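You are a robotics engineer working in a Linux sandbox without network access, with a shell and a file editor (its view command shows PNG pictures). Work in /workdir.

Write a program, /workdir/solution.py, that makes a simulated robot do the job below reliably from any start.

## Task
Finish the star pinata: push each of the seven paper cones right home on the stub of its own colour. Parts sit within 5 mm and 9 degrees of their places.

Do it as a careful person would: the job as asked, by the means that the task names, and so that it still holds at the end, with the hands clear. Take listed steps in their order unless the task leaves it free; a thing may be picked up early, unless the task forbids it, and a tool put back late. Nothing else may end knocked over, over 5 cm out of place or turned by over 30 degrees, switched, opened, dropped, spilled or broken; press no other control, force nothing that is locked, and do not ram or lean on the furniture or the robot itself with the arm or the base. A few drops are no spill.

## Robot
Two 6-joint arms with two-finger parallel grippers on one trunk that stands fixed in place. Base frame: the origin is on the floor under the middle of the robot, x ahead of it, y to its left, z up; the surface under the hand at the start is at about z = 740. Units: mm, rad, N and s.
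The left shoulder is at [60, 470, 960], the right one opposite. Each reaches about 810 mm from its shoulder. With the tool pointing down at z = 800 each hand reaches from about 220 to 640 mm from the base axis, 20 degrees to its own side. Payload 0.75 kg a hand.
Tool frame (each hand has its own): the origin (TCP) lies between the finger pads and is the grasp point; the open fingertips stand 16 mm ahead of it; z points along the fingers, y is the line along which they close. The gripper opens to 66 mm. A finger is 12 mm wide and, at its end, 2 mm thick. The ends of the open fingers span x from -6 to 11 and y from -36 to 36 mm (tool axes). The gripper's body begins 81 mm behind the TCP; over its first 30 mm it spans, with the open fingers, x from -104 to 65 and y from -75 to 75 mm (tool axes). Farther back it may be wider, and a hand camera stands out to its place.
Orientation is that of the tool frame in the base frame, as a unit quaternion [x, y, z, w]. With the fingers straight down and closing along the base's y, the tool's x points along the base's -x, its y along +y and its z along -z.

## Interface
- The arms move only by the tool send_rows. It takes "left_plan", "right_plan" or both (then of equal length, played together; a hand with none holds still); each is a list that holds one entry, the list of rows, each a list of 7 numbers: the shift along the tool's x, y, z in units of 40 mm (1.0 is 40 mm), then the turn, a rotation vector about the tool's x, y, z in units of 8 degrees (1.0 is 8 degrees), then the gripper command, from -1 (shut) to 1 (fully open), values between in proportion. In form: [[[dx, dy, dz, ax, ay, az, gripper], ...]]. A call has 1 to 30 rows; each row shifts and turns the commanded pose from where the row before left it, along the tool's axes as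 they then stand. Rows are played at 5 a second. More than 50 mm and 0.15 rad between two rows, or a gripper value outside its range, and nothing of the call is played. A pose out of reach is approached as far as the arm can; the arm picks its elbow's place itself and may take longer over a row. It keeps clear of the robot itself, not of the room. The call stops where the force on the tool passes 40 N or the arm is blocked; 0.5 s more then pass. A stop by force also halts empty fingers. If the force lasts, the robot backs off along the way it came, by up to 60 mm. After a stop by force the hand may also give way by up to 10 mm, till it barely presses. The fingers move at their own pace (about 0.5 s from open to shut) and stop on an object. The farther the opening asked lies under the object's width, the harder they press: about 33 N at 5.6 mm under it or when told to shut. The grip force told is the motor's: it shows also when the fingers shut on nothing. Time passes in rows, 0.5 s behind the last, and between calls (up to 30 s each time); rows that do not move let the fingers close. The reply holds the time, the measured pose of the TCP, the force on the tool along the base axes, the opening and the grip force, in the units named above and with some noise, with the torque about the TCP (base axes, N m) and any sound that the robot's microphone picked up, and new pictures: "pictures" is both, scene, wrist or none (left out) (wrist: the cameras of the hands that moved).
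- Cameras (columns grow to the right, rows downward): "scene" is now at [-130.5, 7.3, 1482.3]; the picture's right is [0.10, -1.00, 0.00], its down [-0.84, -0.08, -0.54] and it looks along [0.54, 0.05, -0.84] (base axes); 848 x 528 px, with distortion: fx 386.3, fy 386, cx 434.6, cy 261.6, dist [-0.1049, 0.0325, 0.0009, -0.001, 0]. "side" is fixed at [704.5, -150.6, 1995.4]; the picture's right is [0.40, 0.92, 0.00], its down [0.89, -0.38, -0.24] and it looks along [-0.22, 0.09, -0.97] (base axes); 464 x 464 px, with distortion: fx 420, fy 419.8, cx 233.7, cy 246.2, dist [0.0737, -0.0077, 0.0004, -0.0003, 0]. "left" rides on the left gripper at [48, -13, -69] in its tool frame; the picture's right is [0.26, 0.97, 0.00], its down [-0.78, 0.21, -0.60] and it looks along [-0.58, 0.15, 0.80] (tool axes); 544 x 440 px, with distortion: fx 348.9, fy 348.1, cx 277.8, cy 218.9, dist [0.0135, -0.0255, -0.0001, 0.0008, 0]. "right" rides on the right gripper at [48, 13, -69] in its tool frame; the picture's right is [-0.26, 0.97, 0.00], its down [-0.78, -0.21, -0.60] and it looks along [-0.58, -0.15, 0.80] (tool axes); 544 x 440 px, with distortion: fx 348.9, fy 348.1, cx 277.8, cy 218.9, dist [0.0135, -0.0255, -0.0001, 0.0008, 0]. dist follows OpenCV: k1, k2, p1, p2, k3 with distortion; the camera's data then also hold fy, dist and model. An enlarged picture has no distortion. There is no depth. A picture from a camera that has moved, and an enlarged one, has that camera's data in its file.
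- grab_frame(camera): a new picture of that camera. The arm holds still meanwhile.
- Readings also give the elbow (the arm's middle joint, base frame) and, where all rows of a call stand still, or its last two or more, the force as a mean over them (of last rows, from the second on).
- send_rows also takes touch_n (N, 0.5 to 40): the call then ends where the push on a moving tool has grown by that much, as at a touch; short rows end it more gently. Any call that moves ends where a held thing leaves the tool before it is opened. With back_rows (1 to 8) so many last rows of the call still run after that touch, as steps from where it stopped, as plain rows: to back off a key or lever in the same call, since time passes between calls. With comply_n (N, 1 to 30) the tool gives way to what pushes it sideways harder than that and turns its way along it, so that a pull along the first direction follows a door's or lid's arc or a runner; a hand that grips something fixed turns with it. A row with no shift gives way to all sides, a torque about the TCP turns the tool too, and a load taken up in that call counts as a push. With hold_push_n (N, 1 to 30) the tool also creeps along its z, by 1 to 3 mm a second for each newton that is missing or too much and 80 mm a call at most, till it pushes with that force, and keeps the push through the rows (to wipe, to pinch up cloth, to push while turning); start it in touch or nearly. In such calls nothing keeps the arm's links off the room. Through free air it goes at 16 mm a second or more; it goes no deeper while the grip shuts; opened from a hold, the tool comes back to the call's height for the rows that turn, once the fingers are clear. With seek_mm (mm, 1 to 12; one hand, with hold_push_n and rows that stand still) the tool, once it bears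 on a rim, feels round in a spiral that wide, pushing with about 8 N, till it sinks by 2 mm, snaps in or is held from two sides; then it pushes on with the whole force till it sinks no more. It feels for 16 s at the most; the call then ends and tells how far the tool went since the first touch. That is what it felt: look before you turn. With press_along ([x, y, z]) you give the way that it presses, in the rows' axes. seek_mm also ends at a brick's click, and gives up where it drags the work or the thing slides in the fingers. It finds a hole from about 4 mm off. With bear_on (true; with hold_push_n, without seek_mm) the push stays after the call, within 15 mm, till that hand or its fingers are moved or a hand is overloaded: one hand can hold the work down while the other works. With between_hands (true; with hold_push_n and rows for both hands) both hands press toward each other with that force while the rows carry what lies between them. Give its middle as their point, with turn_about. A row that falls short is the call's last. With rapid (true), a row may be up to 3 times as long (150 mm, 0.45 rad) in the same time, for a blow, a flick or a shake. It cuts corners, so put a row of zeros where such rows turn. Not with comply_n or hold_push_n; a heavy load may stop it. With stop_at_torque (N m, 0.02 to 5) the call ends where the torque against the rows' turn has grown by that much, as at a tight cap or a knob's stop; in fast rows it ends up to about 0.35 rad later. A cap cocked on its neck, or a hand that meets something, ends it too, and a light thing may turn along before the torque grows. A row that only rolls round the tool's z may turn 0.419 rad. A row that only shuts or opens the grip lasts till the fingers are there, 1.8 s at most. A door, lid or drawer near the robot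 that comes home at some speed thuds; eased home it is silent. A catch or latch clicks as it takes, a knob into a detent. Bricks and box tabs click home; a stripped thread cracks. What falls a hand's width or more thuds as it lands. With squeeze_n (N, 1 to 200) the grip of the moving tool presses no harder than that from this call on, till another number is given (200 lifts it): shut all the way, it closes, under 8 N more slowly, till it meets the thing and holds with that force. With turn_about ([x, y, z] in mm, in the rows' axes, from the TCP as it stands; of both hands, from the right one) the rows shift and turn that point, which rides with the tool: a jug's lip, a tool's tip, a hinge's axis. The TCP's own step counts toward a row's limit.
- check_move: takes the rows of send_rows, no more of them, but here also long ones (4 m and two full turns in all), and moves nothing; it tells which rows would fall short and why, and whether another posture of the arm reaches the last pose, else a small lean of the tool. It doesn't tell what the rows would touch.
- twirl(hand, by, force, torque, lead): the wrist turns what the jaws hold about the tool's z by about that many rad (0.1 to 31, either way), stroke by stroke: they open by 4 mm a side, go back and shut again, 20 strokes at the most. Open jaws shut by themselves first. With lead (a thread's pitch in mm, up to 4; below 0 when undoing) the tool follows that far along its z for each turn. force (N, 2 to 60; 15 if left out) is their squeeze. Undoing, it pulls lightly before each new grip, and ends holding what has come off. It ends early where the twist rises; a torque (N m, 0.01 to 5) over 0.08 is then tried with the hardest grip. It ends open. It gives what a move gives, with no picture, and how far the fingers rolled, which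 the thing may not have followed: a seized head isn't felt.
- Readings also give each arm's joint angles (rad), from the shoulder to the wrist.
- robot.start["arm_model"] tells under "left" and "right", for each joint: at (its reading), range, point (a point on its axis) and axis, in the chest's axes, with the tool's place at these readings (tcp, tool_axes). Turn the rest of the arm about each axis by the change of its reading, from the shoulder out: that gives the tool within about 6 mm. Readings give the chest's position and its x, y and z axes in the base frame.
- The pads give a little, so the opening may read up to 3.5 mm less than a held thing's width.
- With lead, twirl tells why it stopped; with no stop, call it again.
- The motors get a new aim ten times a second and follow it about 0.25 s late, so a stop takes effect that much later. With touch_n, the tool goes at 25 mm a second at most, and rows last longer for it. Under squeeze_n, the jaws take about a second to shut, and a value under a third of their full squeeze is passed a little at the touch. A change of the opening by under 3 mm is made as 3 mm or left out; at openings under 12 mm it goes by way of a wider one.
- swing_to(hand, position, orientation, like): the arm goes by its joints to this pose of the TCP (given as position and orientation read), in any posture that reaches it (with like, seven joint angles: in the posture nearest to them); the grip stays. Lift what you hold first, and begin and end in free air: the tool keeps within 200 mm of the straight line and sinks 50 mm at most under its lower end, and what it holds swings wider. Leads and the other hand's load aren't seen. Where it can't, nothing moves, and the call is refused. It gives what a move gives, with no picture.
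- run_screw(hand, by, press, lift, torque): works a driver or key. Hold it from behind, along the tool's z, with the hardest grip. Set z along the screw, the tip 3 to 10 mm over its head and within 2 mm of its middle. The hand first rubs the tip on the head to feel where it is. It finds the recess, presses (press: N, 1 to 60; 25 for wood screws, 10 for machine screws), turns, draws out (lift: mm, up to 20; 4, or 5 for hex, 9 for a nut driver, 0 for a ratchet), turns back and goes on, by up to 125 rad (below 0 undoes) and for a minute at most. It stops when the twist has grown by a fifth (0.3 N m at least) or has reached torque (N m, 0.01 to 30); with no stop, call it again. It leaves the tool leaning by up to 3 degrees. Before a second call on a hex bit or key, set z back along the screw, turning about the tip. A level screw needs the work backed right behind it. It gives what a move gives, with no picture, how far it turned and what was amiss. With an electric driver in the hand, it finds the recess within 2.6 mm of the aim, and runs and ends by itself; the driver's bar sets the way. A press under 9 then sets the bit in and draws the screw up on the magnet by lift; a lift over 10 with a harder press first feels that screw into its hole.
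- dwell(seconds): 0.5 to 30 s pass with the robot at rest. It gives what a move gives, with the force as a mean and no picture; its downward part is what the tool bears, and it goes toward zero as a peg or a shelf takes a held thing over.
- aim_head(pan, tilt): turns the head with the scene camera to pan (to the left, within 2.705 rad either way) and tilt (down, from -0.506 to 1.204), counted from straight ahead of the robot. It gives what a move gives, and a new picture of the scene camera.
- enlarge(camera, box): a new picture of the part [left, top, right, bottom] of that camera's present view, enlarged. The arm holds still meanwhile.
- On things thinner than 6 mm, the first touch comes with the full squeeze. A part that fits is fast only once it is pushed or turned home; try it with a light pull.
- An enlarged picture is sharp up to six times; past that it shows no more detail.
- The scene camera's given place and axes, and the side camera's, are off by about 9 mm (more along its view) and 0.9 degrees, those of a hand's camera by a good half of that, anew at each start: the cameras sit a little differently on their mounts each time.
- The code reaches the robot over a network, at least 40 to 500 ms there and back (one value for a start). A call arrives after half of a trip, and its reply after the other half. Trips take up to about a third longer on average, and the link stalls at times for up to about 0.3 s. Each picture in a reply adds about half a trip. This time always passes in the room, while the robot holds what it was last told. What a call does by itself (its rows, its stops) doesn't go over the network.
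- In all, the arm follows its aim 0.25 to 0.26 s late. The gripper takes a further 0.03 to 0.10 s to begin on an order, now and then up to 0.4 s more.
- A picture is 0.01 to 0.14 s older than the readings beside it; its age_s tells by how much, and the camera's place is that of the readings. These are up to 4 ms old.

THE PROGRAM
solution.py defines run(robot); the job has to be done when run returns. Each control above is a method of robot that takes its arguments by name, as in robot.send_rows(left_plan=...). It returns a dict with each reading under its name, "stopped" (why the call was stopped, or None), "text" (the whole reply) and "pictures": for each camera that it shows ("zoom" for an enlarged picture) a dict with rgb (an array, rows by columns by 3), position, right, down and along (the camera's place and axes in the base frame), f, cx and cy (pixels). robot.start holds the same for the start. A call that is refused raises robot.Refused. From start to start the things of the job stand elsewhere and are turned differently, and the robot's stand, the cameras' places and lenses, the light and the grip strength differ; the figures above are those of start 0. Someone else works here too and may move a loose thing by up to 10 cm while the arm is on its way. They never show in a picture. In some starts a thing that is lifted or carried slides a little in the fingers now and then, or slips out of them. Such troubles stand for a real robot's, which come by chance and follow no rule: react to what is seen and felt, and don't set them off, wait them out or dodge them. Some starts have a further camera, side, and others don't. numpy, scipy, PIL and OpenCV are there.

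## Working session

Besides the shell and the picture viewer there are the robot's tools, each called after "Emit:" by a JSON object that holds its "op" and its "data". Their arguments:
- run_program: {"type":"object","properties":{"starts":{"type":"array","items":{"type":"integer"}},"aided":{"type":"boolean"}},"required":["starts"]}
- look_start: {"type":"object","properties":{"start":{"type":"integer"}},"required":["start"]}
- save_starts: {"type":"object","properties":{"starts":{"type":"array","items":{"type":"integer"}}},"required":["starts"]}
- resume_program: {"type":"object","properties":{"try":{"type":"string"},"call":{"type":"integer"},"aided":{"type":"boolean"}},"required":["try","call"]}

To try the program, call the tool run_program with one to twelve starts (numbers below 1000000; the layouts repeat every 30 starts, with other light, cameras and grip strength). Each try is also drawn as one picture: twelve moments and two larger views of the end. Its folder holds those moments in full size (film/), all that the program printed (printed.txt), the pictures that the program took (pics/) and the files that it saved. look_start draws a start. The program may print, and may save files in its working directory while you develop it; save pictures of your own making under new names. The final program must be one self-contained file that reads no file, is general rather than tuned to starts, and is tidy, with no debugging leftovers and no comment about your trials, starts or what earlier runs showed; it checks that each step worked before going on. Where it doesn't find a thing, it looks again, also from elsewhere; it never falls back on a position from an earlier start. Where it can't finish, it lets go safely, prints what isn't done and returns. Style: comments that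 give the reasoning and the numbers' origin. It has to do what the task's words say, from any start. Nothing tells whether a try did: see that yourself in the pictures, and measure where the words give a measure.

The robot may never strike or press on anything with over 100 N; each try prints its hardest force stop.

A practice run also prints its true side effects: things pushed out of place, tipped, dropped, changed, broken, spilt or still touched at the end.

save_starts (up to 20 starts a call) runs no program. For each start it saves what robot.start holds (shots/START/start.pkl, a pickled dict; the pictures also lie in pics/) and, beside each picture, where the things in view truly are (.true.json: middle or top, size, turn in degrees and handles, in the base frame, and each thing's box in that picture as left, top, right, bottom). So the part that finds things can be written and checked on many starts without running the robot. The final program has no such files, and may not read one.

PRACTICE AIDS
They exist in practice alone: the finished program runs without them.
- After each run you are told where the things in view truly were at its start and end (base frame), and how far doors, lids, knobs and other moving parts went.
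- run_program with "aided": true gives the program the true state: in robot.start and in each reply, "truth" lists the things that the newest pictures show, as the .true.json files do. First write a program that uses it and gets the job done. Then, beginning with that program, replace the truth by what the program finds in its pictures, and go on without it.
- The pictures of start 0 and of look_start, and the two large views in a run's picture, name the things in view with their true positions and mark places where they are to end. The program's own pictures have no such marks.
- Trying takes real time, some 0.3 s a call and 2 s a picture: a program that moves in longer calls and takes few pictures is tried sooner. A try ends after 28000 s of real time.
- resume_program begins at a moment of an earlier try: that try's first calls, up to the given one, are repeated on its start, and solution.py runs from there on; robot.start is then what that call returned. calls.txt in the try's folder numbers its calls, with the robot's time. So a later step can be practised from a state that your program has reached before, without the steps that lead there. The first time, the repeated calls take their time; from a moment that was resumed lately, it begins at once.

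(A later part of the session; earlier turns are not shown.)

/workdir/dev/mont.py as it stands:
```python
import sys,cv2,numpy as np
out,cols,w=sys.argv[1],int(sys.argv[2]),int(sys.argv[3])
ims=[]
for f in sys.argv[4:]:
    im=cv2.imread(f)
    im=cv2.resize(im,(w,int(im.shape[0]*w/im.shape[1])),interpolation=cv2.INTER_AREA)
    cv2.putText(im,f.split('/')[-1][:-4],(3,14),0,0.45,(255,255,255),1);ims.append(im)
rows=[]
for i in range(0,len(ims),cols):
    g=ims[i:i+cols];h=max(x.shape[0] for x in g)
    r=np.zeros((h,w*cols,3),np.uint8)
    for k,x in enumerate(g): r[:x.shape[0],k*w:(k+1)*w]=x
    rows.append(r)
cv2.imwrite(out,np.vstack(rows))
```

```bash
cd /workdir; grep -vE " push |see_held|true ball|vantage|carry" runs/024_start34/log.txt | sed -n '1,16p;/^c58[0-9] /,$p' | cut -c1-260; grep -h -B1 "out of reach" runs/024_start3[14]/texts.txt | sed 's/ time:.*_joint angles/ /' | cut -c1-420
```

```text
c9 t12 ball 0.8753993610223643
c16 t12 SURVEY ball [441.5 -99.4] 158.0 loose ye(476,252) gr(352,-359) or(659,-351) pi(543,-393) pu(587,192) bl(456,125) re(593,103) seated  missing [] leaf [ 868. -323.]
c19 t22 see_ball 0.82 [ 8.2 -9.2  7.9] [-1.2 -2.1 -1.3]
c21 t26 see_ball 0.82 [-1.  -0.6 -1. ] [-0.  -0.2 -0.5]
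c23 t30 see_ball 0.82 [ 1.   0.7 -0.1] [-0.1 -0.1  0. ]
      errors left 3 [ 0.2 -0.2  0.3 -0.3  1.9 -1.3] [-0.8 -1.6  2.6] [-0.  0.  0.]
c26 t35 ball 0.8881789137380192
c33 t35 SURVEY ball [441.4 -99.4] 158.0 loose ye(476,252) gr(353,-359) or(659,-351) pi(543,-393) pu(587,192) bl(456,125) re(593,103) seated  missing [] leaf [ 868. -323.]
c36 t44 see_ball 0.87 [  9.6 -15.   -8.1] [-3.7  0.2  0.4]
c38 t47 see_ball 0.04 [-24.9  -1.8  -8.7] [-0.9  2.7  5.9]
c40 t50 see_ball 0.07 [-44.8  16.8  -0.2] [ 2.8  3.  -7. ]
Trouble: the right hand does not find the ball.
c43 t54 ball 0.867741935483871
c50 t54 SURVEY ball [ 494.3 -152.4] 160.8 loose ye(476,252) gr(353,-359) or(659,-351) pi(543,-393) pu(587,192) bl(456,125) re(592,103) seated  missing [] leaf [ 868. -323.]
c53 t63 see_ball 0.89 [  8.5 -18.2  -8.4] [-3.7  0.8  0.3]
c55 t67 see_ball 0.89 [0.2 2.7 0.8] [-0.5  0.2  0.1]
c581 t1054 see_cone blue 0.97 [ 0.8 -0.  -0.3] [ 0.7  0.3 -0. ]
c588 t1072 see_ball 0.87 [ 0.4 -0.9  0.4] [-0.4 -0.3  0. ]
      errors left 6 [-0.   0.1 -0.3 -0.   2.4 -1.6] [-1.  -0.4  2.5] [-0.1  0.2 -0. ]
The cone is dropped at [ 420.   43. 1055.]
c589 heard: thud, thud
Trouble: dropped.
The blue cone has slipped out.
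c595 t1087 ball 0.8969849246231156
c597 t1087 SURVEY ball [432.7 -84. ] -14.7 loose blL2(429,116) re(592,103) seated gr[-0.2  0.5  2. ][5.  0.9] or[ 0.1 -0.1  1. ][ 1.9 -0.1] pi[-0.2  0.   3.2][2.4 0.5] pu[-0.  -0.8  2. ][3.5 0.7] missing ['yellow'] leaf [ 868. -323.]
c598 t1087 plan shift red left 16 [-15.5  51.6  75.6 -79.7  51.6 119. ]
c600 t1096 see_cone red 0.97 [ 0.1 -1.7  0.4] [-0.  0.  0.]
c606 t1102 see_cone red 0.97 [-0.3 -0.1  0. ] [ 0.4  0.5 -0. ]
c609 t1105 see_cone red 0.98 [-0.1 -0.1 -0.4] [ 0.3  0.  -0. ]
c625 t1143 ball 0.8947368421052632
c627 t1143 SURVEY ball [432.7 -84. ] -14.7 loose blL2(429,116) re(510,242) seated gr[-0.2  0.5  2. ][5.  0.9] or[ 0.1 -0.1  1. ][ 1.9 -0. ] pi[-0.1  0.   3.2][2.4 0.5] pu[-0.  -0.9  2. ][3.6 0.7] missing ['yellow'] leaf [ 868. -323.]
c628 t1143 stroke left to [432.7 -84. ] 0 25 [-52.8  28.6  73.5 -11.7  36.9  19.9]
c630 t1165 see_ball 0.89 [ 0.2 -0.2 -0.2] [-0.3 -0.2 -0. ]
c633 t1169 see_ball 0.85 [-0.1  0.1  0.2] [ 0.1 -0.1  0.1]
c635 t1172 see_ball 0.79 [-0.3 -0.4 -0.3] [-0.   0.  -0.1]
c647 t1192 ball 0.9054726368159204
c649 t1192 SURVEY ball [433.  -81.3] 0.4 loose blL2(429,116) re(510,242) seated gr[0.1 0.2 1.4][3.2 0.5] or[ 0.  -0.2  1.3][ 1.2 -0.3] pi[0.  0.4 3.2][ 2.2 -0.8] pu[ 0.3 -0.7  2.6][2.5 1.2] missing ['yellow'] leaf [ 868. -323.]
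Not done: the yellow, blue, red cone(s).
real 1735 calls 650
PLAY right n4 bias [ 1.7 -1.7  0.1 -0.4 -0.1  1.1] from [ 64.3  24.5 119.7 -71.5  36.4 -61.3] to [ 62.   30.  116.8 -76.5  34.4 -57.6]
c526 ('send_rows',) : [1.119, 0.428, 0.0, 2.089, -1.262, 0.637, -1.066] | right_elbow: [138.1, -309.9, 1208.1] | right hand out of reach, approached as far as the arm can: row 1 (row 1: the arm would meet the robot's body; short by 10.0 mm and 0.0 rad) | right joints allow a turn about the tool's z of: [0.0, 0.0] | chest position: [0.1, -0.1, 960.0] | chest axes: [[1.0, 0.0, 0.0], [0.0, 1.0, 0.0], [0.0, 0.0, 1.0]] | 
--
PLAY right n1 bias [ 2.1 -1.  -0.4  0.5 -0.1  1.6] from [ 64.3  24.2 119.9 -71.1  36.3 -61.8] to [ 64.3  24.2 119.9 -71.1  36.3 -61.8]
c545 ('send_rows',) : [1.115, 0.421, 0.0, 2.093, -1.243, 0.637, -1.087] | right_elbow: [137.9, -311.0, 1210.0] | right hand out of reach, approached as far as the arm can: row 1 (row 1: the arm would meet the robot's body; short by 5.0 mm and 0.017 rad) | right joints allow a turn about the tool's z of: [0.0, 0.0] | chest position: [0.1, -0.1, 960.0] | chest axes: [[1.0, 0.0, 0.0], [0.0, 1.0, 0.0], [0.0, 0.0, 1.0]] |
--
c556 ('send_rows',) : [1.108, 0.417, 0.0, 2.114, 1.902, -0.602, 2.07] | right_elbow: [138.1, -312.0, 1209.9] | right joints allow a turn about the tool's z of: [0.873, -5.061] | chest position: [0.1, -0.1, 960.0] | chest axes: [[1.0, 0.0, 0.0], [0.0, 1.0, 0.0], [0.0, 0.0, 1.0]] | head pan, tilt: [-0.051, 0.778]
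c557 ('send_rows',) : [1.108, 0.422, 0.0, 2.107, 1.909, -0.597, 2.063] | right_elbow: [139.0, -310.9, 1209.2] | right hand out of reach, approached as far as the arm can: row 1 (row 1: the arm would meet the robot's body; short by 9.0 mm and 0.035 rad) | right joints allow a turn about the tool's z of: [0.175, -5.061] | chest position: [0.1, -0.1, 960.0] | chest axes: [[1.0, 0.0, 0.0], [0.0, 1.0, 0.0], [0.0, 0.0, 1.0
--
PLAY right n42 bias [-0.  -1.6  0.3 -0.1 -0.3 -0.1] from [ 20.   12.   95.1   4.8  62.  -28. ] to [ -18.2   -0.9  133.1 -145.7  -54.4   63.7]
c192 ('send_rows',) : [-0.005, 0.072, 0.0, 2.023, -0.126, 0.016, -0.838] | right_elbow: [141.0, -470.0, 1255.1] | right hand out of reach, approached as far as the arm can: row 15 (row 15: the arm can't take that pose from this posture; short by 22.0 mm and 0.122 rad) | right joints allow a turn about the tool's z of: [6.283, -5.061] | chest position: [-0.1, 0.0, 959.9] | chest axes: [[1.0, 0.0, 0.0], [0.0, 1.0, 0.0]
```

```bash
cd /workdir; grep -E "SURVEY|plan |stroke" runs/024_start37/log.txt | sed -n 5,14p | cut -c1-250; ls runs/024_start37/pics | grep -v json | awk -F_ '$1>=255 && $1<=395' | tr '\n' ' ' | cut -c1-2500; grep -vE " push |see_held|true ball|vantage|carry" runs/024_start34/log.txt | sed -n '/^c14[0-9] /,/^c20[0-9]/p' | cut -c1-220;  grep -vE " push |see_held|true ball|vantage|carry" runs/024_start31/log.txt | sed -n '/^c51[0-9] /,/^c60[0-9]/p' | cut -c1-160
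```

```text
c78 t111 SURVEY ball [395.5  10. ] -27.8 loose ye(388,309) gr(364,-208) or(529,-390) pi(505,-526) pu(514,342) bl(310,211) re(469,238) seated  missing [] leaf [ 821. -500.]
c79 t111 plan yellow left 29 [  2.9  21.3 145.7  74.  -41.8 -19. ]
c107 t161 SURVEY ball [395.5  10. ] -27.8 loose ye(530,228) gr(364,-208) or(529,-390) pi(505,-526) pu(514,342) bl(310,211) re(469,238) seated  missing [] leaf [ 821. -500.]
c108 t161 plan green right 23 [  11.7   40.8   96.5   47.2   73.7 -140.1]
c167 t270 SURVEY ball [395.8  10.1] -27.5 loose ye(531,228) or(529,-390) pi(505,-526) pu(514,342) bl(310,211) re(469,238) seated gr[0.3 0.1 0.8][2.2 0.7] missing [] leaf [ 821. -500.]
c168 t270 plan orange right 22 [ 20.6  24.8 133.7  54.5 -30.8 -22.1]
c241 t413 SURVEY ball [395.8   9.6] -27.8 loose ye(530,228) pi(505,-526) pu(514,342) bl(310,211) re(469,238) seated gr[0.3 0.1 1.1][2.9 1.1] missing ['orange'] leaf [ 821. -500.]
c248 t426 plan pink right 24 [-22.9  22.4 139.7 -40.4 -33.1  17.8]
c307 t542 SURVEY ball [395.6   9.5] -27.7 loose ye(531,228) pu(514,342) bl(310,211) re(469,238) seated gr[0.2 0.1 1.2][3.3 1. ] pi[ 0.7 -0.5  3.5][-2.7  1.3] missing ['orange'] leaf [ 821. -500.]
c320 t572 plan purple left 23 [ -0.1  26.6 130.5  60.6 -31.6 -29.7]
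255_right.png 257_right.png 259_right.png 261_right.png 264_right.png 268_scene.png 269_zoom.png 270_zoom.png 271_zoom.png 272_zoom.png 273_zoom.png 274_zoom.png 275_scene.png 278_left.png 281_left.png 284_right.png 289_right.png 292_right.png 296_right.png 300_right.png 304_right.png 306_right.png 308_right.png 314_right.png 316_right.png 318_right.png 320_right.png 322_right.png 324_right.png 326_right.png 329_right.png 331_right.png 333_right.png 340_scene.png 341_zoom.png 342_zoom.png 343_zoom.png 344_zoom.png 345_zoom.png 346_scene.png 349_left.png 352_left.png 355_right.png 358_left.png 362_left.png 366_left.png 369_left.png 374_left.png 377_left.png 381_left.png 383_left.png 385_left.png 388_left.png 390_left.png 392_left.png 394_left.png 
c144 t207 see_ball 0.87 [0.9 1.4 0.2] [ 0.1 -0.2  0.3]
The cone is dropped at [ 365.    2. 1017.]
c145 heard: thud, thud
Trouble: dropped.
The yellow cone has slipped out.
c151 t222 ball 0.8947368421052632
c157 t222 SURVEY ball [ 432.6 -146.9] -62.9 loose gr(353,-359) or(659,-351) pi(543,-393) pu(587,192) bl(456,125) re(592,103) seated  missing ['yellow'] leaf [ 868. -323.]
c191 t292 plan green right 25 [ -17.6   21.3  142.9 -105.   -46.4   22.1]
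FOLLOW right c 191 192 aligned True from [ 20.   12.   95.1   4.8  62.  -28. ] via [ -0.4   5.1 115.4   0.   17.2 -54.5] [ -0.4   5.1 115.4   0.  -17.2 -54.5] [ -18.2   -0.9  133.1 -145.7  -54.4   63.7] now [ -0.3   4.1 
Trouble: the right arm fell short: out of reach.
c196 t301 ball 0.8947368421052632
c202 t301 SURVEY ball [ 432.5 -146.9] -62.9 loose gr(352,-359) or(659,-351) pi(543,-393) pu(587,192) bl(456,125) re(593,103) seated  missing ['yellow'] leaf [ 868. -323.]
c511 t1004 ball 0.9205882352941176
c513 t1004 SURVEY ball [409.4  45.4] -31.2 loose grL-172(398,-123) re(455,313) seated ye[0.2 0.1 1.8][ 0.9 -0.2] or[-0.   0.4  3. ][4.1 0.2] pi[ 0.  -0.6  3.1][
c514 t1004 plan green right 5 [ 64.5  24.4 120.3 -72.9  36.7 -59.6]
c516 t1015 see_cone green 0.99 [-0.3  2.5 -0.6] [-0.1  0.6  0.3]
c525 t1031 see_cone green 1.00 [-2.3  1.8  1.6] [-0.   0.1  0.1]
Trouble: the right arm fell short: out of reach.
c531 t1041 ball 0.9294117647058824
c533 t1041 SURVEY ball [409.4  45.4] -31.2 loose grL-172(398,-123) re(456,313) seated ye[0.2 0.1 1.8][ 0.9 -0.2] or[-0.   0.3  3. ][4.1 0.2] pi[-0.  -0.6  3.1][
c534 t1041 plan green right 5 [ 64.5  24.4 120.3 -72.9  36.7 -59.6]
c536 t1051 see_cone green 0.99 [-0.9  1.9  0.3] [-0.1  0.7  0.3]
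Trouble: the right arm fell short: out of reach.
c549 t1074 ball 0.9205882352941176
c551 t1074 SURVEY ball [409.4  45.4] -31.2 loose grL-172(398,-123) re(455,313) seated ye[0.2 0.1 1.9][ 0.9 -0.2] or[-0.   0.4  3. ][4.1 0.2] pi[-0.  -0.6  3.1][
c552 t1074 plan green right 5 [ 64.5  24.4 120.4 107.1 -34.  120.4]
c554 t1084 see_cone green 0.98 [-1.3  1.3  0.5] [-0.1  0.9  0.2]
FOLLOW right c 554 557 aligned True from [ 57.3   6.5 114.1 -11.9  50.6  49.9] via [ 54.3  -9.8 121.4  -1.9  57.1  59.1] [ 51.1  -2.3 128.2   0.   17.2 148.7] [
Trouble: the right arm fell short: out of reach.
c563 t1115 ball 0.9235294117647059
c565 t1115 SURVEY ball [409.4  45.4] -31.2 loose grL-172(398,-123) re(455,313) seated ye[0.2 0.1 1.8][ 0.9 -0.2] or[-0.   0.4  3. ][4.1 0.3] pi[-0.  -0.6  3.1][
c566 t1115 plan green right 5 [ 64.5  24.4 120.3 -72.9  36.7 -59.6]
c568 t1125 see_cone green 0.98 [ 1.4  3.1 -2.2] [-0.   0.   0.3]
c573 t1134 see_cone green 1.00 [-3.8  1.   3.2] [-0.1  0.6 -0. ]
c576 t1138 see_cone green 1.00 [-0.  -0.1 -0.1] [ 0.  -0.1  0.1]
c590 t1167 ball 0.9117647058823529
c592 t1167 SURVEY ball [409.4  45.4] -31.2 loose grL161(495,-344) re(455,313) seated ye[0.2 0.2 1.9][ 0.8 -0.2] or[-0.   0.4  3. ][4.1 0.2] pi[-0.  -0.6  3.1][2
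c593 t1167 plan green right 19 [ 35.1  19.8 129.7 -82.3  34.  -51.8]
c595 t1174 see_cone green 1.00 [ 0.7  1.4 -2.2] [0.2 0.8 0.5]
c599 t1183 see_cone green 1.00 [-0.6  2.   2.1] [-0.  -0.1 -0.1]
c601 t1185 see_cone green 1.00 [-0.3 -0.3 -0.2] [-0.  -0.2 -0.1]
```

```bash
cd /workdir; P=runs/024_start37/pics; python3 dev/mont.py /tmp/m.png 3 520 $P/340_scene.png $P/341_zoom.png $P/349_left.png $P/352_left.png $P/355_right.png $(ls $P/*_zoom.png | tail -1); grep -E "^c(18[6-9]|19[0-2]) |PLAY" runs/024_start34/texts.txt | grep -B8 "^c192" | cut -c1-250 | tail -9
```

```text
c188 ('send_rows',) time: 287.9 | left_position: [358.4, 558.6, 1095.5] | left_orientation: [0.001, 1.0, -0.004, -0.007] | left_wrist_force: [2.1, 0.5, 0.3] | left_mean force: [2.37, 0.52, 0.53] | left_ft_torque: [0.05, -0.02, 0.0] | left_finger_gap:
PLAY left n1 bias [0. 0. 0. 0. 0. 0.] from [16.7 -8.4 91.8 -0.  96.6 16.7] to [16.7 -8.4 91.8 -0.  96.6 16.7]
c189 ('send_rows',) time: 288.8 | left_position: [358.4, 558.5, 1095.6] | left_orientation: [0.001, 1.0, -0.004, -0.007] | left_wrist_force: [2.7, 0.6, 0.7] | left_mean force: [2.34, 0.36, 0.5] | left_ft_torque: [0.04, -0.06, 0.0] | left_finger_gap: 
PLAY right n9 bias [-0.  -1.6  0.3 -0.1 -0.3 -0.1] from [ 43.7  -1.2 115.2  -2.5  68.7 -16.4] to [ 20.   12.   95.1   4.8  62.  -28. ]
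c190 ('send_rows',) time: 291.2 | left_position: [358.2, 558.3, 1095.8] | left_orientation: [0.001, 1.0, -0.004, -0.007] | left_wrist_force: [2.5, 0.8, 0.9] | left_ft_torque: [0.02, -0.05, 0.03] | left_finger_gap: 65.9 | left_grasp_force: 0.0 | left_
PLAY right n1 bias [-0.  -1.6  0.3 -0.1 -0.3 -0.1] from [ 20.   12.   95.1   4.8  62.  -28. ] to [ 20.   12.   95.1   4.8  62.  -28. ]
c191 ('send_rows',) time: 292.0 | left_position: [358.1, 558.3, 1095.8] | left_orientation: [0.001, 1.0, -0.004, -0.007] | left_wrist_force: [2.5, 0.2, 0.7] | left_mean force: [2.23, 0.42, 0.07] | left_ft_torque: [0.03, -0.06, 0.02] | left_finger_gap
PLAY right n42 bias [-0.  -1.6  0.3 -0.1 -0.3 -0.1] from [ 20.   12.   95.1   4.8  62.  -28. ] to [ -18.2   -0.9  133.1 -145.7  -54.4   63.7]
c192 ('send_rows',) time: 296.0 | left_position: [357.9, 558.3, 1095.9] | left_orientation: [0.0, 1.0, -0.004, -0.007] | left_wrist_force: [1.5, 0.2, -0.1] | left_ft_torque: [0.01, -0.02, 0.04] | left_finger_gap: 65.9 | left_grasp_force: 0.0 | left_j
```

View /tmp/m.png

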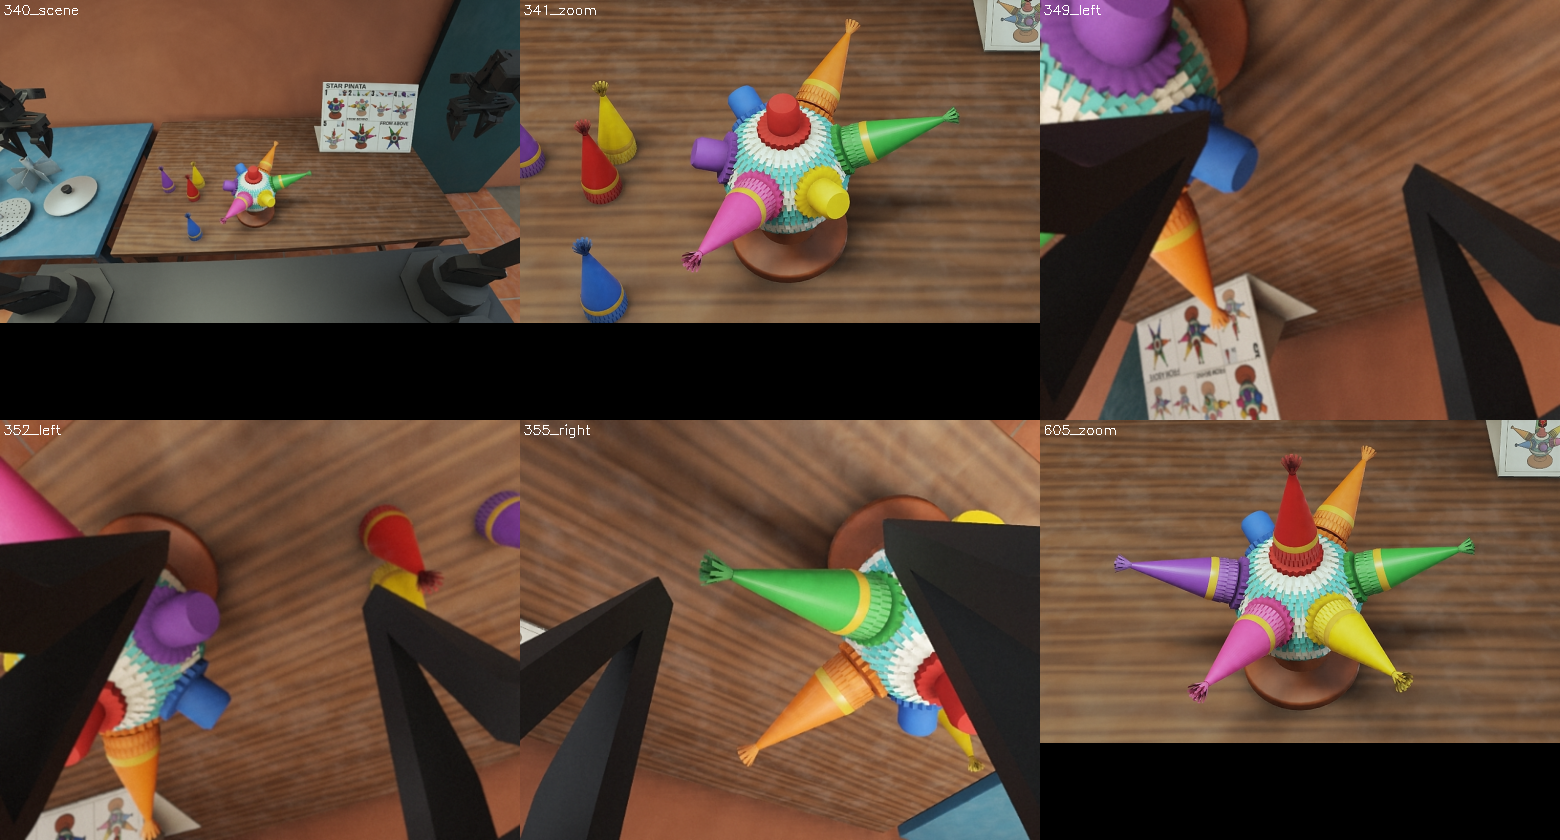

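```bash
cd /workdir && wc -l src/*.py && cat dev/build.sh
```

```text
  173 src/p1_base.py
  446 src/p2_see.py
  296 src/p3_arm.py
  473 src/p4_plan.py
  553 src/p5_job.py
 1941 total
#!/bin/bash
# build.sh extra files... -> solution.py
cd /workdir; cat src/p*.py "$@" > solution.py; python3 -c "import ast;ast.parse(open('solution.py').read())"
```

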